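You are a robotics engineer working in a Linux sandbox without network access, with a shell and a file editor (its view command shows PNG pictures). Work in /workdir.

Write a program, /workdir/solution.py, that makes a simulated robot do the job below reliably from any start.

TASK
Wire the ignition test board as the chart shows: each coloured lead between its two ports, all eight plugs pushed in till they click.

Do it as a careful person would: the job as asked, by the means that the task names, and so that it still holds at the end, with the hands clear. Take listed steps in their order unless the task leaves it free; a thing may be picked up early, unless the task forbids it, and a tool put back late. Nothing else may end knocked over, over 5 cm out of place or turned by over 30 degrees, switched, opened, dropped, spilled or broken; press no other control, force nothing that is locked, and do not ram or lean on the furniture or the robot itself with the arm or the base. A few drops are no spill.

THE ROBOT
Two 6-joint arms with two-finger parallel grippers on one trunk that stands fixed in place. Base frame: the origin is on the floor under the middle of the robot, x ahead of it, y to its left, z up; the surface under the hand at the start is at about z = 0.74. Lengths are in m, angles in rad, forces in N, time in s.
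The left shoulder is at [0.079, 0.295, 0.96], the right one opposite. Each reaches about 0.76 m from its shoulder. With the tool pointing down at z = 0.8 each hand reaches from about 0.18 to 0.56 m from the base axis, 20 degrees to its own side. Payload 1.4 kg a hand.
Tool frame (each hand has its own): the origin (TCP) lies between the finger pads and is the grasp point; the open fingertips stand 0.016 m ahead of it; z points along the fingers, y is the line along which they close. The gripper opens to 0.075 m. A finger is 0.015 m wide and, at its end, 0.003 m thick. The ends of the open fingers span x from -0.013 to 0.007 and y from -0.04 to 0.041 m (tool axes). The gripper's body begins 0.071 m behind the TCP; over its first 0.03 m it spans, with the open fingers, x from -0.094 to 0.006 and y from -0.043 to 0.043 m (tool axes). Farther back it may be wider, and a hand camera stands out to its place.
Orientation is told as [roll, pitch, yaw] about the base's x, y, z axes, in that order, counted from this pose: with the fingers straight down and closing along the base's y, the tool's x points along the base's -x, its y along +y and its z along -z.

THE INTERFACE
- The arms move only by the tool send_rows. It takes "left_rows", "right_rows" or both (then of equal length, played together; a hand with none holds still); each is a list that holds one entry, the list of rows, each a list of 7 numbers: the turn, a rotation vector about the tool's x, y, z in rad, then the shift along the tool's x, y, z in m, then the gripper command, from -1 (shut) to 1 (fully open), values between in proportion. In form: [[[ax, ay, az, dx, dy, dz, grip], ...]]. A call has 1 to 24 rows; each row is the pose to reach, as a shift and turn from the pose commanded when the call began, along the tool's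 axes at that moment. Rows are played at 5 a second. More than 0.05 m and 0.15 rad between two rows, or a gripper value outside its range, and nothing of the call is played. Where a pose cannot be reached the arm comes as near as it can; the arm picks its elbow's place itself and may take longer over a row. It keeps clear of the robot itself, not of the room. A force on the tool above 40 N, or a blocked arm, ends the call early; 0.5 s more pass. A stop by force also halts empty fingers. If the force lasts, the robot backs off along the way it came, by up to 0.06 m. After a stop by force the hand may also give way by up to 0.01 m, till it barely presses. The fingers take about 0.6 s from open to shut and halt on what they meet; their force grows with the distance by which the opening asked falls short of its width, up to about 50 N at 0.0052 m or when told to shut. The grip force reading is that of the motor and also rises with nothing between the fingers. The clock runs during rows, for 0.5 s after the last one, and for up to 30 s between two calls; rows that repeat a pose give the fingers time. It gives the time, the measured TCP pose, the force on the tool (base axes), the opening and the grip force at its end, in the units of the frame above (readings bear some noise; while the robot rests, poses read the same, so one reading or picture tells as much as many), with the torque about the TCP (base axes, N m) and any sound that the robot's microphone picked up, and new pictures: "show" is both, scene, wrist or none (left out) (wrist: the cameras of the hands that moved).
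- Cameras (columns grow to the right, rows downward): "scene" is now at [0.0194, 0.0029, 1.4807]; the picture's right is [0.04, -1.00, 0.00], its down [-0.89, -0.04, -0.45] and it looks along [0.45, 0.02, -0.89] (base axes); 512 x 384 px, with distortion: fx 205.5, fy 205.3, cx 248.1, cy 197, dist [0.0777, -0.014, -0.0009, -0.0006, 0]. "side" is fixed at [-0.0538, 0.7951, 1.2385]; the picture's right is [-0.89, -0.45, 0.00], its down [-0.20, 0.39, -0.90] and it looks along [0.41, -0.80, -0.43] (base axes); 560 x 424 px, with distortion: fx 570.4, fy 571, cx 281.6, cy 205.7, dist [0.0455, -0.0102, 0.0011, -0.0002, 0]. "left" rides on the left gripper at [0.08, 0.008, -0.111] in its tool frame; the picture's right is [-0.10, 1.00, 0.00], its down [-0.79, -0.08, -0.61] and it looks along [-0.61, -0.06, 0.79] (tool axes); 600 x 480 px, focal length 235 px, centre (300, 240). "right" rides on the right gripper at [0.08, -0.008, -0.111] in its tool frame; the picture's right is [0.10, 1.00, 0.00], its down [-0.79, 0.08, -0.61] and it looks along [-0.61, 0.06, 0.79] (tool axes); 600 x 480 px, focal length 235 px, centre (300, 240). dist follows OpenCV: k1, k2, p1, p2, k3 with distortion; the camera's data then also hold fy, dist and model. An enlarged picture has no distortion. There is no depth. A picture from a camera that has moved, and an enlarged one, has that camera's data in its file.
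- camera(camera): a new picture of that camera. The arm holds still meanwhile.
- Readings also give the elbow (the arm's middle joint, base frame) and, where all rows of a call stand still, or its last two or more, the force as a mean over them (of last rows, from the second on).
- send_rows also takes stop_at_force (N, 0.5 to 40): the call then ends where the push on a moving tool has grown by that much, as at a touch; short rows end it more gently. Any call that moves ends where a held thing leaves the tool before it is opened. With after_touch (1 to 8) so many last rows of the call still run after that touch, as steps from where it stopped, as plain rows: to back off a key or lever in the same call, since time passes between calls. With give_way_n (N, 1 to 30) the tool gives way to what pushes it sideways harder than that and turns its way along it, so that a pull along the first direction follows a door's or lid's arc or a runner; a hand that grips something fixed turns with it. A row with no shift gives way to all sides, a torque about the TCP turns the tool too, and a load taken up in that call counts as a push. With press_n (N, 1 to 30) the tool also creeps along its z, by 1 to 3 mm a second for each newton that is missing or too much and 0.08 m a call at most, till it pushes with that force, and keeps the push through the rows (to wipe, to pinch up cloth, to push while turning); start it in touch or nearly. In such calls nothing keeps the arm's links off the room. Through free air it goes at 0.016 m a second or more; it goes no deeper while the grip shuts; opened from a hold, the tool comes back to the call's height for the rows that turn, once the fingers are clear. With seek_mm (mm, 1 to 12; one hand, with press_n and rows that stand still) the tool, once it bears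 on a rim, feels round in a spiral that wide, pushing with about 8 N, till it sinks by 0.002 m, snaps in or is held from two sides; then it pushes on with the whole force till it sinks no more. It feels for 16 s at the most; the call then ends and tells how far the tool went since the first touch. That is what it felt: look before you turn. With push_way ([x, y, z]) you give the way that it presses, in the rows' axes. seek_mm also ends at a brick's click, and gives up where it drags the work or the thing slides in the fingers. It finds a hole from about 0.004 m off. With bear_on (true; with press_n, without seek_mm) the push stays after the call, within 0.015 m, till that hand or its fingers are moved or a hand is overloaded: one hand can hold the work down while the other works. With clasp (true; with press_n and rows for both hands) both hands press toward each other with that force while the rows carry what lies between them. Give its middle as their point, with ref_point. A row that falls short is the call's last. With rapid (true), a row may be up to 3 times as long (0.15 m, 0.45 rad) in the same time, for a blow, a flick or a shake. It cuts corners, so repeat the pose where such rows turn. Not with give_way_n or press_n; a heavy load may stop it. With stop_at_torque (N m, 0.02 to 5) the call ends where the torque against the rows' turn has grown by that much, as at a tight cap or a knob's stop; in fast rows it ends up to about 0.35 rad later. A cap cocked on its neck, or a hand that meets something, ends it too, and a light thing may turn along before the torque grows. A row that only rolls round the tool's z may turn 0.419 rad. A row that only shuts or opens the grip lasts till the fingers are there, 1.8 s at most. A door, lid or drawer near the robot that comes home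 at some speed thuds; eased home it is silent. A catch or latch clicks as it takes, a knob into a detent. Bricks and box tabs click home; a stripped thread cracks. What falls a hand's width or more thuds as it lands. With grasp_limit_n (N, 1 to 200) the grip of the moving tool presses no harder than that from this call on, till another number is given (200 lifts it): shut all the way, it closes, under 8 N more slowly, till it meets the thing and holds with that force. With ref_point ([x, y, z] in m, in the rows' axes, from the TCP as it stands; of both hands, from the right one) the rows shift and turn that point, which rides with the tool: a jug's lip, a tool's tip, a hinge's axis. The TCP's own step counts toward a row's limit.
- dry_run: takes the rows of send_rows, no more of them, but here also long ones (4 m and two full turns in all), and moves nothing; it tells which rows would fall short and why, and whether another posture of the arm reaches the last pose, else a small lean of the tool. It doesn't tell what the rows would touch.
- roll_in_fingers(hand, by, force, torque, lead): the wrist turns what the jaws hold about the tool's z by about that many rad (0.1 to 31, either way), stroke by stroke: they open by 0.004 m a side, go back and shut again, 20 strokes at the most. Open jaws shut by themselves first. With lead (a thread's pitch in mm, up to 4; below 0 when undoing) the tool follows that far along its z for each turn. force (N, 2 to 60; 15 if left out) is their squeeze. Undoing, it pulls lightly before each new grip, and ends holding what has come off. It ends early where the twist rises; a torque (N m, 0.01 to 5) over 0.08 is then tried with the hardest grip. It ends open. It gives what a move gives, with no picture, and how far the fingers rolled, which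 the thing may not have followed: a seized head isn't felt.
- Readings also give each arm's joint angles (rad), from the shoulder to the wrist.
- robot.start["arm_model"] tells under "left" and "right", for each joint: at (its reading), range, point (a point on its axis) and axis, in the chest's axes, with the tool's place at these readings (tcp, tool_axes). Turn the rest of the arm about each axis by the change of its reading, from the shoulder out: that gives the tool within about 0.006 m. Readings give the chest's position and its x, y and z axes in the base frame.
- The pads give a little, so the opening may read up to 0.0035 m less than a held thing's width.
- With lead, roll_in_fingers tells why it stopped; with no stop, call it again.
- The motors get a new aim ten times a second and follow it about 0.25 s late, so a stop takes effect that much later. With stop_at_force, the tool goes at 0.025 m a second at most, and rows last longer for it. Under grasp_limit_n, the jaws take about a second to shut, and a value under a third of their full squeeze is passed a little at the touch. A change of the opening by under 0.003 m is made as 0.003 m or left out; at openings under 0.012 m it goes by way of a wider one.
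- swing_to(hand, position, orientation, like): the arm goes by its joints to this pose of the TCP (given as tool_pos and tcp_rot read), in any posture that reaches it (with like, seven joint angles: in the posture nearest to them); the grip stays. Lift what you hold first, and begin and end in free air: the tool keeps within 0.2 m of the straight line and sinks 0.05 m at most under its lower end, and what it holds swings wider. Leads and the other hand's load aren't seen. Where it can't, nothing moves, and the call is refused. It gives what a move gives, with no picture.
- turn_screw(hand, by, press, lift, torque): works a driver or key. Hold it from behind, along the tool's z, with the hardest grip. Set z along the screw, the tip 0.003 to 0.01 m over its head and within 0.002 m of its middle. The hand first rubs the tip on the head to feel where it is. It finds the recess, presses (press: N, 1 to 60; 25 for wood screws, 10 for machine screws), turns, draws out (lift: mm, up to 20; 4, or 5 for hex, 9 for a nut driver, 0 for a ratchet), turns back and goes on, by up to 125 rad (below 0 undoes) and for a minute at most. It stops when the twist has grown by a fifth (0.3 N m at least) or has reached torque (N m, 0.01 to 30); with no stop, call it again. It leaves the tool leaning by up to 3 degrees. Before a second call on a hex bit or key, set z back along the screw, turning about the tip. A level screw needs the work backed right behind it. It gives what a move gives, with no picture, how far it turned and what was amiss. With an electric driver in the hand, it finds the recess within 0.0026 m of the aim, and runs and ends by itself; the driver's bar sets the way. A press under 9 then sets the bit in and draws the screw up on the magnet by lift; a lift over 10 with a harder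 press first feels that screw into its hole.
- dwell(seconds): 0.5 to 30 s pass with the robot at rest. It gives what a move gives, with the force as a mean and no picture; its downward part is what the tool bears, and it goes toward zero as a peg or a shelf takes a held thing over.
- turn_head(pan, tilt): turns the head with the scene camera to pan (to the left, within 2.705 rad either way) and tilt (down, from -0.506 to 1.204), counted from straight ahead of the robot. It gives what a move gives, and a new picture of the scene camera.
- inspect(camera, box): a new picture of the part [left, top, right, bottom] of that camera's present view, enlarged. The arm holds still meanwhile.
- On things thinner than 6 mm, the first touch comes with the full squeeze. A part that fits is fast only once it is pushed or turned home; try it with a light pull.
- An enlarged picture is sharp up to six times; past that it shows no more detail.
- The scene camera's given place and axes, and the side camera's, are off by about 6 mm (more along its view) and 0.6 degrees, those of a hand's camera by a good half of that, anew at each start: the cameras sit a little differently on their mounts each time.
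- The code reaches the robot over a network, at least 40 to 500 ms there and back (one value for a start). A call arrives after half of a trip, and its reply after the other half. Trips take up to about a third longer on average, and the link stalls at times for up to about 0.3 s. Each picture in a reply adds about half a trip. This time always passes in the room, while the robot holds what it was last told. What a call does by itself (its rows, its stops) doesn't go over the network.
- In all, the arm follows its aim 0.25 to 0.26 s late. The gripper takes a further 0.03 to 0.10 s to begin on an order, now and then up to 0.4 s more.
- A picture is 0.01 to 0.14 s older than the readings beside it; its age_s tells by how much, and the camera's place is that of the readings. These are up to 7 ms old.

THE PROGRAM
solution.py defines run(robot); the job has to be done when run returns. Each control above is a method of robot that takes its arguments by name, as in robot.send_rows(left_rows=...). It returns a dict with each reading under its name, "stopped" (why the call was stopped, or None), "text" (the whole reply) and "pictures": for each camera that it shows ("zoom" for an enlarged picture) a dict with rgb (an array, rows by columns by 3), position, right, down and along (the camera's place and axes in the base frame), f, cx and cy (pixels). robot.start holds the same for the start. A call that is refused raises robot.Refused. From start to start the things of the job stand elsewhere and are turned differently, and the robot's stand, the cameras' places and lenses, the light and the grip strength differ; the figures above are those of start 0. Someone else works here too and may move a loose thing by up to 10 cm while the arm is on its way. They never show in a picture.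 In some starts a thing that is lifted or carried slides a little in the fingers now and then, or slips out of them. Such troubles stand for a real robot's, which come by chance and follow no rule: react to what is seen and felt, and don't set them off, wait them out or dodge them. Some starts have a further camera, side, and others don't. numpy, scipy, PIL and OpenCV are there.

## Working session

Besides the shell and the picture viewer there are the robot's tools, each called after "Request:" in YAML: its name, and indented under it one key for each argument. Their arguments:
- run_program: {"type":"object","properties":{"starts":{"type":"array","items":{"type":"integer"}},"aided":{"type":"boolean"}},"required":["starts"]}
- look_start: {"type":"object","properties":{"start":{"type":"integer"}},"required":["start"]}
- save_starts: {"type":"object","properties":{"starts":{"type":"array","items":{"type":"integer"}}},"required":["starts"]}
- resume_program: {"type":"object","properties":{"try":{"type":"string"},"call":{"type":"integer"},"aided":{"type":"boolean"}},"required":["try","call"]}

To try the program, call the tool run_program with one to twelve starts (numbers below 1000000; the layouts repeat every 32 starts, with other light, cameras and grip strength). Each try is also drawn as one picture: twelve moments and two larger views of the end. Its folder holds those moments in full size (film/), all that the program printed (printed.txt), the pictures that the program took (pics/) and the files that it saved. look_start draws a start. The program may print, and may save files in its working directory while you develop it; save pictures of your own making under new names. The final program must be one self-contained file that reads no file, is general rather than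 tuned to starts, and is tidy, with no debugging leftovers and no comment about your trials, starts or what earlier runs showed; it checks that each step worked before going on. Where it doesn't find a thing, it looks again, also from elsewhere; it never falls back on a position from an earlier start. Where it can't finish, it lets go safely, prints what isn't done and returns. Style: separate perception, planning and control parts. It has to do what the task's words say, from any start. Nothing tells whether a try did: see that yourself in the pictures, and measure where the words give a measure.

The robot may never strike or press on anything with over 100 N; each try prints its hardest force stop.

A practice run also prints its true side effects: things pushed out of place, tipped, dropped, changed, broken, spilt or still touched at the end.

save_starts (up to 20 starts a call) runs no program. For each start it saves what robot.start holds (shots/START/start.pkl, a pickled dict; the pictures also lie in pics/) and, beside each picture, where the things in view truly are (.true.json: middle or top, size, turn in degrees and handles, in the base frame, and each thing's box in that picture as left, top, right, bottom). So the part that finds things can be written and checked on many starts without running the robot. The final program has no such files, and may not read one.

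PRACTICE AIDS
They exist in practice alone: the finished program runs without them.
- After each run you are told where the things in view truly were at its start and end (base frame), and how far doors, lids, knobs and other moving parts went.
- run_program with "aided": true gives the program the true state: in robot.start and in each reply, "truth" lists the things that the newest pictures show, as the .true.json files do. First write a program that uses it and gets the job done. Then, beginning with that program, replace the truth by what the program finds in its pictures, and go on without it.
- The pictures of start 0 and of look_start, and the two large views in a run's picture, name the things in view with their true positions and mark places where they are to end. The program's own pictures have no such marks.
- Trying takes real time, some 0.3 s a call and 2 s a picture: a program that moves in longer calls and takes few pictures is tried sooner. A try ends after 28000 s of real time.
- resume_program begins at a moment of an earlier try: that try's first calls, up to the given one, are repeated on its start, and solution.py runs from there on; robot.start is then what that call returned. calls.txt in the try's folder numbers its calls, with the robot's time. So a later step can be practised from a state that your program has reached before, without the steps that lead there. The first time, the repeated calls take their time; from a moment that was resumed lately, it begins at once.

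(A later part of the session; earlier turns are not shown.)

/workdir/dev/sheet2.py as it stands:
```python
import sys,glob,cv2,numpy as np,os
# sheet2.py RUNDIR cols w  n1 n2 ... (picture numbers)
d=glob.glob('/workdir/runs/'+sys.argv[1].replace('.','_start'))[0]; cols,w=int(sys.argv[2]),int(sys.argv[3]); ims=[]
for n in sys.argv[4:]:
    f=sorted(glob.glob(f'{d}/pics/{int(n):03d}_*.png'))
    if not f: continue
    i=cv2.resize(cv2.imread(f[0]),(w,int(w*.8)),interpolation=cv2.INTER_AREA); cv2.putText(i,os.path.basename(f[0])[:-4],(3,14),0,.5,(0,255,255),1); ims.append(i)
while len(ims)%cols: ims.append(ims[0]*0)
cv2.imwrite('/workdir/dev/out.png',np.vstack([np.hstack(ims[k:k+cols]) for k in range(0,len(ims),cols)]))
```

View /workdir/dev/out.png

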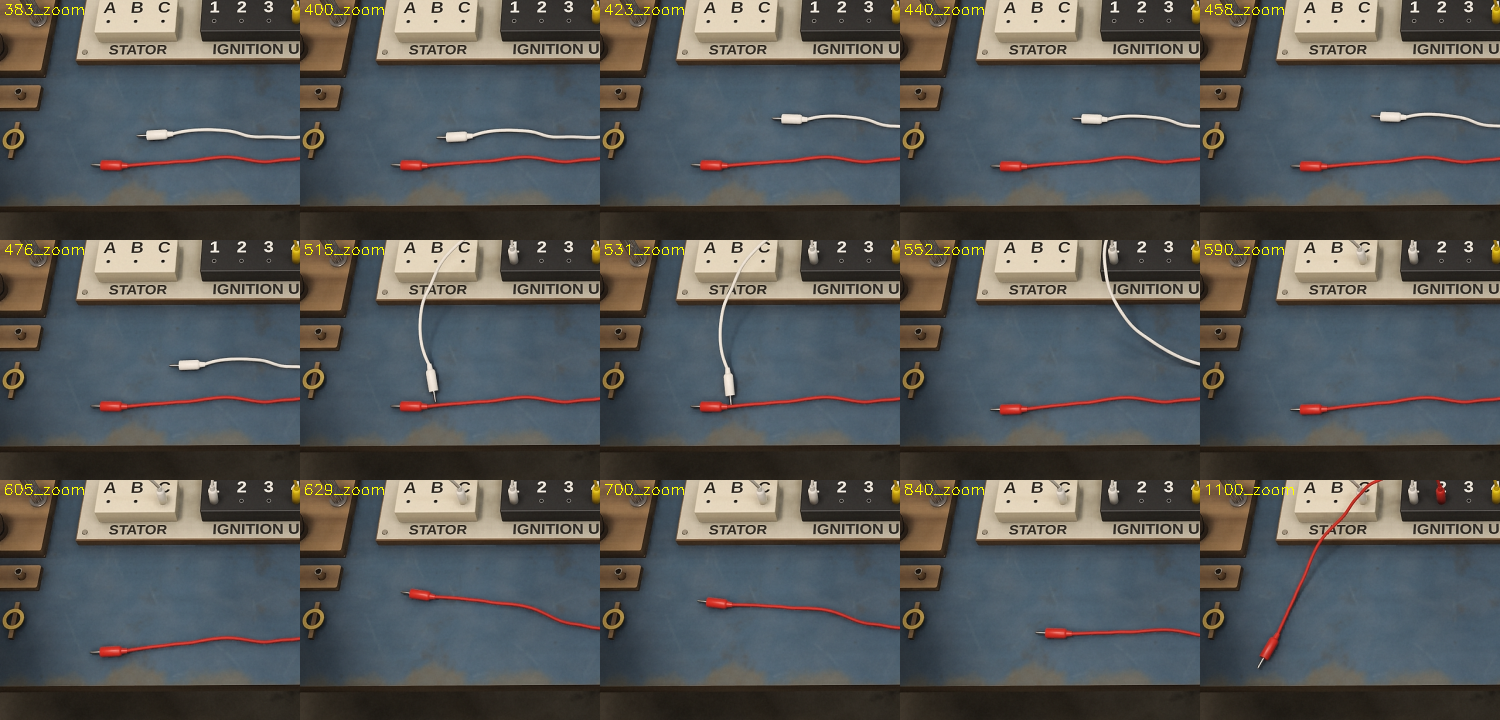

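```bash
cd /workdir; ls runs/049_start338/pics | grep png | sort -n | head -16 | tr '\n' ' '; python3 dev/sheet2.py 049.338 4 380 3 5 7 9 11 393 395 414; for d in runs/04[1-9]_*; do echo -n "$(grep -m1 turn_head $d/calls.txt | cut -d' ' -f1) "; done; grep -h fingers runs/04[1567]_*/trace.txt | grep -v SETB | sed 's/.*fingers //' | tr '\n' ' ' | cut -c1-1800
```

```text
000_left.png 000_right.png 000_scene.png 000_side.png 002_zoom.png 004_zoom.png 007_zoom.png 010_zoom.png 012_zoom.png 013_scene.png 014_zoom.png 015_zoom.png 016_zoom.png 017_zoom.png 018_zoom.png 021_left.png 5 7 7 5 5 5 5 5 5 5 7 7 7 5 7 5 7 5 5 5 7 5 5 5 5 11 5 5 11 5 5 5 7 5 5 5 5 5 5 5 5 5 5 5 5 5 5 5 7 11 5 5 5 5 5 5 5 5 5 5 7 5 5 5 5 7 5 11 5 5 5 [-2.0 -1.9 -3.3] [-3.5 -2.0 1.2] None [-0.4 -2.2 2.0] [3.8 -1.6 -5.8] None [-1.8 1.0 -3.0] [4.8 -1.2 -8.4] [5.7 -5.8 -4.6] [-0.4 -1.8 2.0] [3.3 0.8 -6.7] [1.6 0.8 -2.8] [4.1 0.1 -5.8] [-2.6 0.6 -1.0] [-1.2 -0.4 4.7] [4.3 -2.6 -8.5] [2.0 2.7 -1.6] [4.4 1.9 -2.9] [5.4 -1.2 -1.8] [5.1 0.2 -7.8] [2.4 2.0 -3.3] [0.1 0.6 -4.8] None [0.9 1.2 0.8] [6.8 -0.2 -7.7] None [2.3 0.9 -8.9] [-0.6 -1.3 3.3] [-1.5 -3.0 -1.0] [-0.5 -1.9 -1.2] None [3.1 4.3 3.6] [-1.1 2.3 -10.8] [3.4 1.2 -2.4] [-0.9 -3.0 -0.4] [5.5 -2.6 -6.3] [2.3 -0.8 -3.8] [0.5 1.6 3.4] [6.2 -3.8 -5.7] None [6.4 3.0 -1.8] [1.1 -0.2 -0.4] [-3.1 0.4 -0.9] [1.3 -0.5 -4.1] [2.4 0.8 -5.0] [7.7 1.1 -9.3] [3.3 1.8 1.4] [0.6 -2.4 -0.3] [2.7 1.2 -1.8] [2.2 -1.4 -7.0] None None None [-2.1 3.8 -2.0] [4.9 1.2 -5.0] [7.1 -2.3 -6.1] [5.7 -4.3 -2.9] [7.3 1.8 -8.0] [0.5 0.2 -2.8] None None None [-2.0 3.7 -2.2] [4.9 1.2 -5.0] [1.4 1.1 -0.2] [5.0 -0.2 -5.8] [0.1 -0.9 -4.8] [3.2 -0.7 3.0] [4.0 -3.0 -7.3] [1.6 0.8 -4.5] None [7.9 -1.9 -7.9] [7.0 -0.2 -3.7] [-1.9 -1.3 2.3] [6.1 -3.2 -8.3] [-0.8 1.4 5.1] [-3.6 0.7 -3.7] [1.5 1.7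 -3.7] [-0.2 -1.3 -3.9] [-0.3 -1.0 1.4] [4.4 1.2 -7.6] [-0.1 -1.1 -4.3] [3.2 -0.7 3.0] [2.0 -0.2 -3.3] [2.5 -3.3 -8.0] [2.8 -0.6 -3.9] [5.0 4.4 -9.4] [2.4 -0.9 2.5] [3.7 -3.4 -7.3] [-1.1 3.2 -0.5] [5.5 3.2 -2.8] [3.4 4.0 -1.8] [2.6 3.6 -0.8] [0.5 2.5 -2.6] [1.5 0.5 -5.8] [5.6 -2.9 -8.5] [-1.4 2.8 -4.9] [6.8 1.6 -5.9] [4.8 -0.3 -4.3] [3.7 -0.2 -7.3] [0.5 -0.2 -8.3] [4.7 -1.1 -1.2] [0.7 -7.1 0.2] None [-2.3 -0.2 -5.1] [6.2 -3.6 -1.9] 
```

View /workdir/dev/out.png

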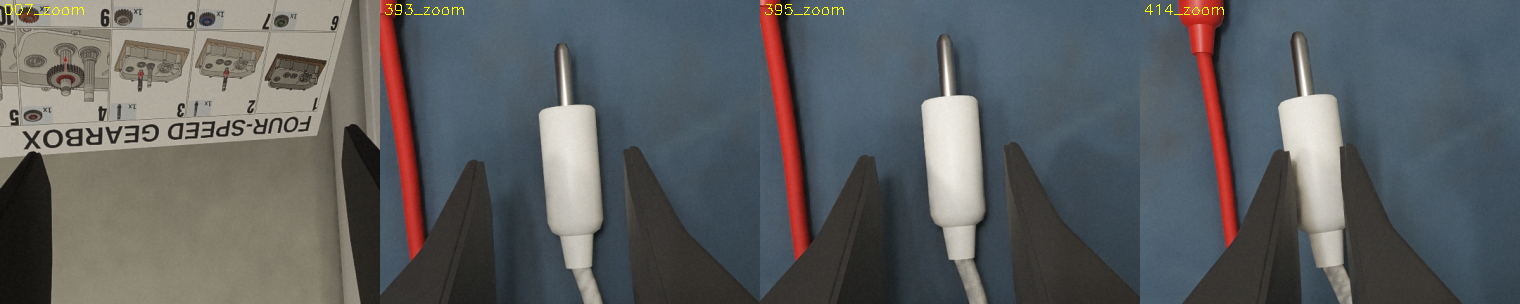

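```bash
cd /workdir; wc -l src/*.py; ls dev | head -150; cat dev/build.sh
```

```text
  152 src/a_head.py
  399 src/b_board.py
  288 src/c_plug.py
  332 src/d_plan.py
  239 src/e_arm.py
  545 src/f_job.py
 1955 total
base.py
build.sh
cams005.pkl
clicks.py
e1.py
e10.py
e11.py
e12.py
e2.py
e3.py
e4.py
e5.py
e6.py
e7.py
e8.py
e9.py
e_1.py
e_2.py
e_3.py
ed.py
entries.py
ev_hand.py
ev_head.py
ev_reg.py
exp1.py
exp2.py
exp3.py
exp4.py
final048.py
fits.py
harness.py
kin.py
lib0.py
lib1.py
lint.py
logs.py
mkheld.py
mkset.py
mkset2.py
model.py
out.png
out1.png
p1.py
phases.py
picks.py
pics.py
plan_all.py
plug0.py
pushes.py
reg0.py
sets
sets.py
sh2.py
sheet.py
sheet2.py
sit.py
sol023.py
sol025.py
sol040.py
sol041.py
sol045.py
sol046.py
sol047.py
src_v1
src_v2
src_v3
src_v4
src_v5
src_v6
src_v7
sum.sh
t1.py
t10.py
t11.py
t16.py
t17.py
t2.py
t23.py
t3.py
t30.py
t31.py
t4.py
t40.py
t41.py
t5.py
t50.py
t51.py
t52.py
t53.py
t6.py
t60.py
t61.py
t62.py
t63.py
t64.py
t65.py
t66.py
t67.py
t7.py
t70.py
t71.py
t72.py
t73.py
t74.py
t75.py
t76.py
t77.py
t78.py
t79.py
t8.py
t80.py
t81.py
t82.py
t83.py
t9.py
tr.py
u1.py
u2.py
u3.py
vis.py
zs.py
#!/bin/bash
# build.sh final | build.sh dev [RESUME] [LIMIT]
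cd /workdir
if [ "$1" = final ]; then cat src/*.py > solution.py; else
(cat src/*.py; echo; echo "RESUME=${2:-None}; LIMIT=${3:-10**9}"; cat dev/harness.py) > solution.py; fi
python3 -c "import ast;ast.parse(open('/workdir/solution.py').read())"
```

```bash
cd /workdir; cat src/a_head.py src/c_plug.py
```

```text
"""Wire the ignition test board as its chart shows.

The head camera reads the chart and finds the board and the leads.  One plug at a time
is then taken under the eye of a hand camera, stood upright over its port, steered into
the hole by the board's printing and pushed straight down till it clicks.
"""
import copy
from collections import namedtuple

import cv2
import numpy as np
from scipy.optimize import least_squares
from scipy.spatial.transform import Rotation

MM = 0.001
UP = np.array([0.0, 0.0, 1.0])
TABLE_Z = 0.74

# The board's own frame: origin in the mouth of port 3, x to its back, y to its left.
PORT_Y = {"A": 0.2234, "B": 0.1853, "C": 0.1472, "1": 0.076, "2": 0.038, "3": 0.0,
          "4": -0.038, "5": -0.076, "D": -0.145, "E": -0.222}
PORT_HEIGHT, PLATE_HEIGHT = 0.040, 0.014
PLATE_FRONT, PLATE_BACK, PLATE_SIDE, BLOCK_FRONT = -0.040, 0.178, 0.27, -0.017
LETTER_X, LABEL_X = 0.021, -0.0275

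# A plug's pin, body and cable boot as (distance ahead of the body's face, radius).
PIN_LENGTH, BODY_LENGTH, BODY_RADIUS = 0.014, 0.0237, 0.006
PLUG_PARTS = [np.array(part) * MM for part in (
    [(0, 1.75), (12, 1.75), (13.4, 1.15), (14, 0.4)],
    [(-26.8, 3.7), (-25.8, 5.1), (-23.7, 6), (-0.8, 6), (0, 5.3)],
    [(-34, 2.9), (-26.8, 3.7)])]
DETENT_DEPTH, SHORTEST_LEAD = 0.010, 0.29
COLOURS = ("red", "white", "yellow", "green")

# The hand, in its tool frame.  A finger's end runs from its toe, on the camera's side, to
# its heel.  The hand holds a plug aslant, with the pin leaning to the side of the camera,
# which so looks squarely at the plug.
TOE, HEEL = np.array([0.005, 0.0, 0.016]), np.array([-0.009, 0.0, 0.018])
GRIP_POINT = np.array([-0.0017, 0.0, 0.0158])
GRIP_BEHIND_FACE, FACE_BEYOND_TOE, AXIS_WITHIN_HEEL = 0.017, 0.0113, 0.0059
USUAL_LEAN, LEAST_LEAN = np.radians([33, 20])
FULL_OPENING, ROOMY_OPENING, NARROW_OPENING = 0.075, 0.026, 0.021
PLATFORM_FRONT, PLATFORM_TOP = 0.172, 0.905
MOST_ROWS = 24
JOINT_STIFFNESS = np.array([80.0, 80.0, 80.0, 10.0, 10.0, 10.0])


class Setback(Exception):
    """A step did not work out; the job may try it again."""


# ======================================================================================
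# Geometry
# ======================================================================================

def unit(v):
    v = np.asarray(v, float)
    return v / np.maximum(np.linalg.norm(v, axis=-1, keepdims=True), 1e-12)


def turn(rotation_vector):
    return cv2.Rodrigues(np.array(rotation_vector, float))[0]


def turn_vector(rotation):
    return Rotation.from_matrix(rotation).as_rotvec()


def pose(rotation, position):
    result = np.eye(4)
    result[:3, :3], result[:3, 3] = rotation, position
    return result


def inverse(frame):
    return pose(frame[:3, :3].T, -frame[:3, :3].T @ frame[:3, 3])


def apply(frame, points):
    return np.asarray(points, float) @ frame[:3, :3].T + frame[:3, 3]


def shifted(frame, shift):
    return pose(frame[:3, :3], frame[:3, 3] + shift)


def angle_between(first, second):
    return np.linalg.norm(turn_vector(first[:3, :3].T @ second[:3, :3]))


def twist(change, pivot):
    """The motion that turns by change[:3] about the pivot and shifts by change[3:]."""
    rotation = turn(change[:3])
    return pose(rotation, pivot + change[3:6] - rotation @ pivot)


def across(axis):
    """Two unit vectors square to the axis and to each other."""
    first = unit(np.cross(axis, np.eye(3)[np.argmin(np.abs(axis))]))
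    return first, np.cross(axis, first)


def grid(xs, ys, z=0.0):
    x, y = np.meshgrid(xs, ys, indexing="ij")
    return np.stack([x, y, np.full_like(x, z)], -1)


def ramp(value, low, high):
    return np.clip((value - low) / (high - low), 0, 1)


class Plug(namedtuple("Plug", "face axis")):
    """Where a plug's body ends and its pin begins, and the way the pin points."""

    def at(self, ahead):
        return self.face + ahead * self.axis

    @property
    def tip(self):
        return self.at(PIN_LENGTH)

    @property
    def middle(self):
        return self.at(-BODY_LENGTH / 2)

    @property
    def grip(self):
        return self.at(-GRIP_BEHIND_FACE)

    @property
    def lean(self):
        """Of a plug in the tool frame: how far its pin leans from the tool's x to its z."""
        return np.arctan2(self.axis[2], self.axis[0])

    @property
    def camera_side(self):
        """Of a plug in the tool frame: the way square to it on which the camera stands."""
        return unit(np.cross([0, 1, 0], self.axis))

    def moved(self, frame):
        return Plug(apply(frame, self.face), self.axis @ frame[:3, :3].T)


def hold_at(lean, out=FACE_BEYOND_TOE):
    """A plug in the tool frame, held with its face this far out and as deep as the table allows."""
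    axis, side = np.array([[np.cos(lean), 0, np.sin(lean)], [np.sin(lean), 0, -np.cos(lean)]])
    return Plug(axis * (TOE @ axis + out) + side * (min(HEEL @ side, TOE @ side) + AXIS_WITHIN_HEEL), axis)


USUAL_HOLD = hold_at(USUAL_LEAN)


# ---- Plugs ---------------------------------------------------------------------------

# Probes round a plug's outline, in mm: ahead of its face, to the side, and beyond the
# rim that shows when it is seen aslant.  Those inside should bear its colour.
PROBES_INSIDE = np.array(
    [(s, t, 0) for s in (-1.5, -6, -12, -18, -22.5) for t in (-4.8, -2.4, 0, 2.4, 4.8)]
    + [(-1.2, t, 4.5) for t in (-2.5, 2.5)] + [(s, 0, 0) for s in (-27, -30, -33, -36, -39, -42)])
PROBES_OUTSIDE = np.array(
    [(s, t, 0) for s in (-2, -7, -12, -17, -22) for t in (-7.3, 7.3)]
    + [(s, t, 5.5) for s in (1.4, 4) for t in (-3.5, 3.5)] + [(s, 0, 6) for s in (17, 20)]
    + [(s, t, -3) for s in (-29, -35) for t in (-5.5, 5.5)])
PLAN_STEP = 0.7 * MM


def pointing(heading, dip):
    return np.stack([np.cos(dip) * np.cos(heading), np.cos(dip) * np.sin(heading), -np.sin(dip)], -1)


def resting_height(dip):
    """The height of a plug's middle when it lies on its body or leans on its pin."""
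    half = BODY_LENGTH / 2
    return np.maximum(BODY_RADIUS * np.cos(dip) + half * np.abs(np.sin(dip)), (half + PIN_LENGTH) * np.sin(dip))


def colour_scores(view, tint, middles, axes):
    """How well plugs with these middles and axes cover the coloured pixels, up to 1."""
    rays = unit(middles - view.eye)
    sideways = unit(np.cross(axes, rays))
    beyond = np.cross(rays, sideways) * np.abs((axes * rays).sum(1, keepdims=True))
    ways = np.stack([axes, sideways, beyond], 1) * MM
    faces = (middles + axes * BODY_LENGTH / 2)[:, None]
    inside, outside = (view.sample(tint, faces + probes @ ways).mean(1)
                       for probes in (PROBES_INSIDE, PROBES_OUTSIDE))
    return inside - outside


def match_colour(view, colour, middle, spread, distance_cost, headings, dips):
    """The plug near this middle that best explains the coloured pixels, and its score.

    spread holds the uncertainty across and along the line of sight; distance_cost(middles,
    dips) tells what speaks against a place.
    """
    tint = cv2.GaussianBlur(view.tint(colour), (0, 0), max(0.5, 0.6 * MM * view.pixels_per_metre(middle)))
    ray = unit(middle - view.eye)
    ways = np.array([*across(ray), ray])

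    def rate(trials):
        middles = middle + trials[:, :3] @ ways
        scores = colour_scores(view, tint, middles, pointing(trials[:, 3], trials[:, 4]))
        return scores - distance_cost(middles, trials[:, 4]) - 0.2 * ramp(-trials[:, 4], 0.05, 0.5)

    random = np.random.default_rng(0)
    trials = np.c_[random.normal(size=(4000, 3)) * (spread[0], spread[0], spread[1]),
                   random.uniform(*headings, 4000), random.uniform(*dips, 4000)]
    jitter = np.array([1.5 * MM, 1.5 * MM, spread[1] / 2, 0.15, 0.2])
    for _ in range(12):
        elite = trials[np.argsort(-rate(trials))[:25]]
        trials = np.r_[elite, np.repeat(elite, 16, 0) + random.normal(size=(400, 5)) * jitter]
        jitter *= 0.8
    best = elite[:1]
    axis = pointing(*best[0, 3:])
    return Plug(middle + best[0, :3] @ ways + axis * BODY_LENGTH / 2, axis), rate(best)[0]


def thick_spots(mask):
    """The cells in the middle of each blob that is about as thick as a plug's body."""
    depth = cv2.distanceTransform(mask, cv2.DIST_L2, 5) * PLAN_STEP
    count, labels, stats, middles = cv2.connectedComponentsWithStats((depth > 3.9 * MM).astype(np.uint8))
    return [np.round(middles[k, ::-1]).astype(int) for k in range(1, count)
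            if 4 < stats[k, cv2.CC_STAT_AREA] and depth[labels == k].max() < 11 * MM]


Sighting = namedtuple("Sighting", "plug score strand crowding")


def find_plugs(views, board, colour, plan, usual_dip, dip_spread):
    """The plugs of a colour that lie within this plan of the table, the likeliest first.

    Their pins are expected to dip by about usual_dip.  Plugs joined by a stretch of cable
    that nothing covers have the same strand.
    """
    mask = (np.max([view.sample(view.tint(colour), plan) for view in views], 0) > 0.5).astype(np.uint8)
    if colour == "white":
        mask[board.ground(plan) > TABLE_Z] = 0
    strands = cv2.connectedComponents(mask)[1]

    def lift(middles, dips):
        return middles[..., 2] - board.ground(middles) - resting_height(dips)

    def afloat(middles, dips):
        return 0.05 * np.log1p((lift(middles, dips) / 0.004) ** 2) + 0.024 * np.abs(dips - usual_dip) / dip_spread

    def doubts(plug):
        dip = np.arcsin(-plug.axis[2])
        return np.array([lift(plug.middle, dip) / 0.004, (dip - usual_dip) / dip_spread])

    sightings = []
    for cell in thick_spots(mask):
        spot = plan[tuple(cell)]
        view = clearest(views, spot)
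        middle = view.on_level(view.project(spot), board.ground(spot) + 0.011)
        plug, score = match_colour(view, colour, middle, (1.5 * MM, 6 * MM), afloat, (-np.pi, np.pi), (-0.1, 1.3))
        if score > 0.45:
            plug = best_outline(view, plug, doubts, (3.0, 2.0, 1.2, 0.7))[0]
            sightings.append(Sighting(plug, score, strands[tuple(cell)], crowding(views, plug, colour)))
    sightings.sort(key=lambda s: -s.score)
    return [s for k, s in enumerate(sightings)
            if all(np.linalg.norm(s.plug.middle - t.plug.middle) > 0.03 for t in sightings[:k])]


def plug_outline(view, plug, held):
    """Points on the plug's outline in this view, their normals in the picture and weights."""
    angles = np.linspace(0, 2 * np.pi, 72, endpoint=False)[:, None]
    first, second = across(plug.axis)
    ring = np.cos(angles) * first + np.sin(angles) * second
    hulls = []
    for part in PLUG_PARTS:
        points = (plug.at(part[:, :1])[:, None] + part[:, 1, None, None] * ring).reshape(-1, 3)
        pixels = view.project(points).astype(np.float32)
        order = cv2.convexHull(pixels, clockwise=False, returnPoints=False)[:, 0]
        hulls.append((points[np.r_[order, order[0]]], pixels[np.r_[order, order[0]]]))
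    gap = max(0.7 * MM * view.pixels_per_metre(plug.face), 1.0)
    outline = []
    for k, (points, pixels) in enumerate(hulls):
        length = np.r_[0, np.cumsum(np.linalg.norm(np.diff(pixels, axis=0), axis=1))]
        stations = np.arange(0, length[-1], gap)

        def along(values, ahead=0.0):
            return np.stack([np.interp((stations + ahead) % length[-1], length, v) for v in values.T], -1)

        free = np.ones(len(stations), bool)
        for _, other in hulls[:k] + hulls[k + 1:]:
            free &= [cv2.pointPolygonTest(other, (float(u), float(v)), True) < -gap / 2 for u, v in along(pixels)]
        normals = unit(along(pixels, 0.3 * gap) - along(pixels, -0.3 * gap)) @ [[0, -1], [1, 0]]
        outline.append((along(points)[free], normals[free], np.full(free.sum(), 0.6 if k == 0 else 1.0)))
    points, normals, weights = (np.concatenate(values) for values in zip(*outline))
    if held:
        offsets = points - plug.face
        aside = np.abs(offsets @ unit(np.cross(plug.axis, plug.face - view.eye)))
        weights = weights * ((offsets @ plug.axis > -6 * MM) | (aside < 4.2 * MM))
    return points[weights > 0], normals[weights > 0], weights[weights > 0]


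def nearest_edges(image, pixels, normals, reach):
    """Along each normal, the offset of the clearest edge within reach, and its contrast."""
    offsets = np.arange(-reach - 1, reach + 1.01, 0.5)
    probes = (pixels[:, None] + offsets[:, None] * normals[:, None] - 0.5).astype(np.float32)
    values = cv2.remap(image, probes[..., 0], probes[..., 1], cv2.INTER_LINEAR, borderMode=cv2.BORDER_REPLICATE)
    contrast, offsets = np.linalg.norm(values[:, 2:] - values[:, :-2], axis=-1), offsets[1:-1]
    before, here, after = contrast[:, :-2], contrast[:, 1:-1], contrast[:, 2:]
    merit = here * np.exp(-0.5 * (offsets[1:-1] / reach) ** 2) * (here >= before) * (here >= after)
    best = np.arange(len(pixels)), merit.argmax(1)
    bend = np.minimum(before[best] - 2 * here[best] + after[best], -1e-6)
    between = np.clip(0.5 * (before[best] - after[best]) / bend, -1, 1)
    return offsets[1:-1][best[1]] + 0.5 * between, here[best] * (merit[best] > 0)


def match_edges(view, plug, doubts, held=False, reaches=(2.0, 1.2, 0.7, 0.4, 0.3)):
    """Fit the plug's outline to the picture's edges; also gives the share that lies on one.

    doubts(plug) tells, in standard deviations, how far a fit is from what else is known.
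    """
    image = cv2.GaussianBlur(view.rgb, (0, 0), 0.9)
    for reach in reaches:
        start, scale = plug, view.pixels_per_metre(plug.face) * MM
        points, normals, weights = plug_outline(view, start, held)
        pixels = view.project(points)
        offsets, contrast = nearest_edges(image, pixels, normals, max(reach * scale, 2.0))
        edges = pixels + offsets[:, None] * normals
        weights = weights * ramp(contrast, 2.5, 12) * ((pixels > 3) & (pixels < view.size - 3)).all(1)
        ways, floor = np.array(across(start.axis)), 0.08 + 0.3 / scale

        def motion(x):
            return twist(np.r_[x[:2] @ ways, x[2:]], start.face)

        def misses(x):
            return ((view.project(apply(motion(x), points)) - edges) * normals).sum(1) / scale

        def misfit(x, trust):
            return np.r_[misses(x) * trust, doubts(start.moved(motion(x)))]

        change = np.zeros(5)
        for k in range(6):
            spread = max(reach / 2 / 1.5 ** k, floor)
            trust = weights / (1 + (misses(change) / spread) ** 2) / (2 * spread)
            now = misfit(change, trust)
            slopes = np.stack([(misfit(change + h, trust) - now) / 1e-6 for h in np.eye(5) * 1e-6], 1)
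            change = change - np.linalg.lstsq(slopes, now, rcond=None)[0]
        plug = start.moved(motion(change))
    return plug, np.mean(ramp(weights, 0.05, 0.3) / (1 + (misses(change) / (1.5 * floor)) ** 2))


def best_outline(view, rough, doubts, reaches=(2.0, 1.2, 0.7, 0.4, 0.3)):
    """The best fit of a plug's outline, and its share on edges.

    A plug that points toward the camera looks much like one that points away, so several
    slants along the line of sight are tried.
    """
    ray = unit(rough.middle - view.eye)
    square, fits = unit(rough.axis - ray * (rough.axis @ ray)), []
    for slant in (-0.75, -0.4, -0.13, 0.13, 0.4, 0.75, 1.05):
        axis = square * np.cos(slant) + ray * np.sin(slant)
        fits.append(match_edges(view, Plug(rough.middle + axis * BODY_LENGTH / 2, axis), doubts, False, reaches))
    return max(fits, key=lambda fit: fit[1] - 0.03 * np.log1p(doubts(fit[0]) ** 2).sum())


def measure_plug(view, colour, guess, spread, slack):
    """The plug near a guess in a hand camera's enlarged picture, or None.

    spread is the guess's uncertainty across and along the line of sight, slack in angle.
    """
    ray = unit(guess.middle - view.eye)
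    heading, dip = np.arctan2(guess.axis[1], guess.axis[0]), np.arcsin(-guess.axis[2])
    swing = min(slack / max(np.cos(dip), 0.1), np.pi)

    def astray(middles, _):
        return 0.03 * np.log1p(((middles - guess.middle) @ ray / spread[1]) ** 2)

    def doubts(plug):
        return np.r_[(plug.middle - guess.middle) @ ray / spread[1], (plug.axis - guess.axis) / slack,
                     (plug.middle - guess.middle) / 0.05]

    found, score = match_colour(view, colour, guess.middle, spread, astray,
                                (heading - swing, heading + swing), (dip - slack, dip + slack))
    plug, share = best_outline(view, found if score > 0.35 else guess, doubts)
    return plug if share > 0.52 else None


def measure_held(view, guess):
    """The plug between the fingers and the share of its outline found, all in the tool frame."""
    def doubts(plug):
        return np.r_[plug.grip[1] / 0.001, plug.axis[1] / 0.03,
                     (plug.grip - guess.grip) / 0.003, (plug.axis - guess.axis) / 0.12]

    best = match_edges(view, guess, doubts, True, (1.0, 0.6, 0.4, 0.3))
    for slide, swivel in ((0, 0), (3, 0), (-3, 0), (0, 0.25), (0, -0.25), (6, 0), (-6, 0), (9, 0)):
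        if best[1] < (0.78 if swivel else 0.66):
            start = guess.moved(twist(np.r_[0, swivel, 0, slide * MM * guess.axis], guess.grip))
            fit = match_edges(view, start, doubts, True)
            best = fit if fit[1] > best[1] + 0.04 * (best[1] > 0.66) else best
    return best


def crowding(views, plug, colour):
    """From 0 to 1, how far other leads lie where the fingers would come down by this plug."""
    sideways = unit(np.cross(UP, plug.axis))
    zone = grid(np.arange(-45, -10) * MM, np.r_[-17:-6, 7:18] * MM)[..., :2] @ [plug.axis, sideways] + plug.face
    clearance = zone[..., 2] - AXIS_WITHIN_HEEL - TABLE_Z
    zone[..., 2] = TABLE_Z + 0.003
    view = clearest(views, plug.face)
    others = np.max([view.sample(view.tint(other), zone) for other in COLOURS if other != colour], 0)
    return ramp(np.mean(others * (clearance < 0.005)), 0.01, 0.08)


def standing_score(view, colour, face):
    """How clearly a plug of this colour stands upright with its face at this point; over 1 if it does."""
    aside = unit(np.cross(UP, face - view.eye))
    body = grid(np.arange(2, 22) * MM, np.arange(-3, 4) * MM)[..., :2] @ [UP, aside] + face
    if colour != "white":
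        return view.sample(view.tint(colour), body).mean() / 0.65
    return match_edges(view, Plug(face, -UP), lambda plug: np.r_[
        (plug.face - face) / [0.0005, 0.0005, 0.001], (plug.axis + UP) / 0.02], reaches=(0.7, 0.4))[1] / 0.37


# ---- The hand's own fingers ----------------------------------------------------------

def toes(opening):
    return TOE + np.outer([-1, 1], [0, opening / 2 + 1.2 * MM, 0])


def measure_fingers(view, opening):
    """How far the open fingers' toes are from where the camera should see them, or None."""
    tips, seen = toes(opening), []
    window = grid(*[np.arange(-100, 101) * 0.1 * MM] * 2)[..., :2] @ [-USUAL_HOLD.axis, [0, 1, 0]]
    for tip in tips:
        image = cv2.GaussianBlur(view.sample(view.grey, tip + window), (0, 0), 1.5)
        back, finger = np.median(image[:10]), np.percentile(image[-20:], 10)
        _, labels = cv2.connectedComponents((image < (back + finger) / 2).astype(np.uint8))
        if back < finger + 25 or not labels[-1].any():
            return None
        rows, cols = np.nonzero(labels == np.bincount(labels[-1][labels[-1] > 0]).argmax())
        if not 10 < rows.min() < 185:
            return None
        seen.append(view.project(tip + window[rows.min(), int(round(cols[rows < rows.min() + 10].mean()))]))
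    fit = least_squares(lambda x: (view.project(tips + x) - seen).ravel(), np.zeros(3))
    return fit.x if np.abs(fit.fun).max() < 5 and np.linalg.norm(fit.x) < 0.014 else None
```

```bash
cd /workdir; cat src/e_arm.py
```

```text
# ======================================================================================
# Control
# ======================================================================================

class Stiction:
    """Learns how far each joint sags and stops short of its command, and makes up for it."""

    def __init__(self, count):
        self.state = np.tile([0.0, 0.004], (count, 1))
        self.doubt = np.tile(np.diag([0.004, 0.003]) ** 2, (count, 1, 1))

    @property
    def sag(self):
        return self.state[:, 0]

    def command(self, goal, ways):
        return goal - self.sag + ways * self.state[:, 1]

    def forget(self):
        """After a change of posture the sag is another."""
        self.doubt += np.diag([0.003, 0.001]) ** 2

    def learn(self, motions, lags):
        for k, (moved, lag) in enumerate(zip(motions, lags)):
            self.doubt[k] += np.diag([0.0006, 0.0003]) ** 2
            way = np.sign(moved)
            if abs(moved) < 0.0004:
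                way = np.sign(self.sag[k] - lag)
                if abs(self.sag[k] - lag) < self.state[k, 1] - 0.001:
                    continue
                lag -= way * 0.001
            slope = np.array([1.0, -way])
            gain = self.doubt[k] @ slope / (slope @ self.doubt[k] @ slope + 0.0012 ** 2)
            self.state[k] += gain * (lag - slope @ self.state[k])
            self.doubt[k] -= np.outer(gain, slope @ self.doubt[k])
        self.state[:, 1] = np.clip(self.state[:, 1], 0.001, 0.03)


class Arm:
    """One arm with its hand and camera.

    angles are the joints by the motors and command is what they were last told.  error
    takes the tool's pose by the motors to the true one, as far as the camera has shown.
    astray tells that the robot did not follow a command, so that it is only roughly known;
    leaning that the arm itself touched something in its last move.
    """

    def __init__(self, robot, hand):
        start = robot.start
        self.robot, self.hand = robot, hand
        self.chain = Chain(start["arm_model"][hand], pose(np.transpose(start["chest axes"]), start["chest position"]))
        self.stiction = Stiction(len(self.chain.joints))
        self.angles = self.command = self.came_from = self.chain.home
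        self.camera = View(start["pictures"][hand]).moved(inverse(self.chain.tool))
        self.mount, self.mount_error = self.camera.pose, np.eye(4)
        self.error, self.errors = np.eye(4), []
        self.opening = self.width = start[hand + "_grip_width"]
        self.heard, self.astray, self.leaning = [], False, False

    @property
    def tool(self):
        return self.error @ self.chain.tool_at(self.angles)

    def _call(self, control, **arguments):
        try:
            reply = getattr(self.robot, control)(**arguments)
        except self.robot.Refused as refusal:
            raise Setback(str(refusal)) from refusal
        self.heard += [line for line in reply["text"].splitlines() if line.startswith("heard")]
        if control in ("send_rows", "swing_to"):
            self.width, self.leaning = reply[self.hand + "_grip_width"], "leant" in reply["text"]
            self.angles = np.array(reply[self.hand + "_joint angles"])[self.chain.joints]
        return reply

    # ---- Seeing ----------------------------------------------------------------------

    def _view(self, picture):
        """The picture in the tool frame; its camera's place also tells the joints exactly."""
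        view = View(picture)
        read = view.pose @ inverse(self.mount)
        self.angles = self.chain.solve(read, self.angles)[0]
        return view.moved(self.mount_error @ inverse(read))

    def look(self):
        """A new picture, in the tool frame."""
        self.camera = self._view(self._call("camera", camera=self.hand)["pictures"][self.hand])
        return self.camera

    def zoom(self, tool_points):
        """An enlarged picture of these points; both are in the tool frame."""
        return self._view(self._call("inspect", camera=self.hand, box=self.camera.box(tool_points))["pictures"]["zoom"])

    def zoom_on(self, points):
        """An enlarged picture of these points; both are in the base frame."""
        view = self.zoom(apply(inverse(self.tool), points))
        return view.moved(self.tool)

    def learn_mount(self):
        """See where the open fingers truly stand before the camera; tell whether that worked."""
        tips, along = toes(self.width + 0.024), 0.012 * USUAL_HOLD.axis
        shift = measure_fingers(self.zoom(np.r_[tips + along, tips - along]), self.width)
        if shift is not None:
            self.mount_error = shifted(self.mount_error, -shift)
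            self.camera = self.camera.moved(pose(np.eye(3), -shift))
        return shift is not None

    def locate(self, board, rough):
        """Look at the board to learn where the hand truly is; tell whether that worked."""
        view = self.look()
        view = view.moved(self.tool)
        correction = register(view, board, rough)
        if correction is None:
            correction = register(view, board, not rough)
        if correction is not None:
            self.error = correction @ self.error
            self.errors.append((self.angles, self.error))
            wrist = self.chain.forward(self.angles)[1][3]
            self.chain.offset = apply(self.error, wrist) - wrist
        return correction is not None

    # ---- Moving ----------------------------------------------------------------------

    def _rows(self, steps):
        """These joint angles as the arguments of a call."""
        grip = np.clip(2 * self.opening / FULL_OPENING - 1, -1, 1)
        start = inverse(self.chain.tool_at(self.command))
        poses = [start @ self.chain.tool_at(angles) for angles in steps]
        return {self.hand + "_rows": [[np.r_[turn_vector(p[:3, :3]), p[:3, 3], grip].tolist() for p in poses]]}

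    def _play(self, steps):
        """Command these joint angles in turn, and tell whether the arm went through them all."""
        for first in range(0, len(steps), MOST_ROWS):
            reply = self._call("send_rows", **self._rows(steps[first:first + MOST_ROWS]))
            fell_short = "out of reach" in reply["text"]
            self.astray = (self.astray or fell_short) and not reply["stopped"]
            if reply["stopped"] or fell_short:
                self.command = self.angles
                return False
            self.command = steps[first:first + MOST_ROWS][-1]
        return True

    def _go(self, steps):
        if not self._play(steps):
            raise Setback("the %s arm was stopped on its way" % self.hand)

    def _angles_for(self, goal, near):
        return self.chain.nearest(inverse(self.error) @ goal, near)

    def travel(self, waypoints, stride=0.04):
        """Go through these true poses, with the error met in the likest posture so far."""
        end = self._angles_for(waypoints[-1], self.chain.home)
        if self.errors:
            self.error = min(reversed(self.errors), key=lambda e: np.linalg.norm(e[0] - end))[1]
        steps = [self.command]
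        for waypoint in waypoints:
            steps += self.chain.path(steps[-1], self._angles_for(waypoint, self.chain.home), stride)
        steps[-1:] = self.chain.path(steps[-2], steps[-1], stride / 2) + steps[-1:]
        self.stiction.forget()
        if self._play(steps[1:]):
            return
        if not self.astray or len(waypoints) == 1:
            raise Setback("the %s arm was stopped on its way" % self.hand)
        self.travel(waypoints[-1:], stride)

    def swing(self, goal):
        """Go to this pose in free air by the robot's own way, which sets the command afresh."""
        angles = self.chain.nearest(goal, self.chain.home)
        tool, like = self.chain.tool_at(angles), np.zeros(7)
        like[self.chain.joints] = angles
        orientation = Rotation.from_matrix(tool[:3, :3] * [-1, 1, -1]).as_euler("xyz")
        reply = self._call("swing_to", hand=self.hand, position=tool[:3, 3].tolist(),
                           orientation=orientation.tolist(), like=like.tolist())
        self.command, self.astray = self.angles if reply["stopped"] else angles, False

    def withdraw(self, shifts, stride=0.025):
        """Shift the hand from where it is by each of these in turn, without turning it."""
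        start, steps = self.tool, [self.command]
        for shift in np.cumsum(shifts, 0):
            steps += self.chain.path(steps[-1], self._angles_for(shifted(start, shift), steps[-1]), stride)
        self._go(steps[1:])

    def _arm_motion(self, shift, tool_point):
        """The change of the joints that shifts a point of the tool with the wrist at rest."""
        slopes = self.error[:3, :3] @ self.chain.jacobian(self.angles, tool_point)[:, :3]
        return np.r_[np.linalg.solve(slopes, shift), 0, 0, 0]

    def _nudge(self, goal, tool_point, run_up):
        """The joints stick, so they are brought to the goal with a run-up, always from one side."""
        swing = self._arm_motion(run_up, tool_point)
        swing *= np.abs(swing) > 0.008
        self.came_from = np.where(swing, goal + swing, self.angles)
        wanted = goal - self.came_from
        command = np.where(np.abs(wanted) > 0.0004, self.stiction.command(goal, np.sign(wanted)), self.command)
        command = self.chain.within(command)
        steps = self.chain.path(self.command, self.chain.within(command + swing), 0.016 if swing.any() else 0.007)
        self._go(steps + steps[-1:] + self.chain.path(steps[-1], command, 0.01) if swing.any() else steps)

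    def wrist_turn(self, goal):
        """How far the wrist's joints have to turn for this true pose."""
        return np.abs(self._angles_for(goal, self.angles) - self.angles)[3:].max()

    def nudge_to(self, goal, run_up, short=np.zeros(3)):
        """A short, exact move to a true pose, or so much short of it with the wrist already set for it."""
        self._nudge(self._angles_for(goal, self.angles) + self._arm_motion(short, GRIP_POINT), GRIP_POINT, run_up)

    def nudge_by(self, shift, tool_point, run_up):
        """Shift a point of the tool a little, with the wrist's joints left at rest."""
        self._nudge(self.angles + self._arm_motion(shift, tool_point), tool_point, run_up)

    def learn(self):
        """Take note of how a nudge in free air came out, once a picture has shown it."""
        self.stiction.learn(self.angles - self.came_from, self.angles - self.command)

    def _bent(self, rest, force, tool_point):
        """The command that bends the soft joints from this true pose till the point bears with this force."""
        angles = self._angles_for(rest, self.chain.home)
        torques = force @ self.error[:3, :3] @ self.chain.jacobian(angles, tool_point)
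        return self.chain.within(angles - self.stiction.sag + torques / JOINT_STIFFNESS)

    def _ramp(self, first, last):
        count = int(row_share(self.chain.tool_at(first), self.chain.tool_at(last), 0.025)) + 1
        return list(np.linspace(first, last, count + 1)[1:])

    def could_press(self, rest, force, tool_point):
        """Whether the robot would follow the command for this push, which lies far beyond the work."""
        steps = np.linspace(self.command, self._bent(rest, force, tool_point), 7)[1:]
        return "fall short" not in self._call("dry_run", **self._rows(steps))["text"]

    def press(self, rest, force, tool_point, rows):
        """Bear with this force for up to so many rows, and let up again within the same call."""
        bent, slack = self._bent(rest, force, tool_point), self._bent(rest, np.zeros(3), tool_point)
        there, back = self._ramp(self.command, bent), self._ramp(bent, slack) + [slack]
        self._play(there + [bent] * min(rows, MOST_ROWS - len(there) - len(back)) + back)

    def grip(self, opening):
        self.opening = opening
        self._play([self.command])
```

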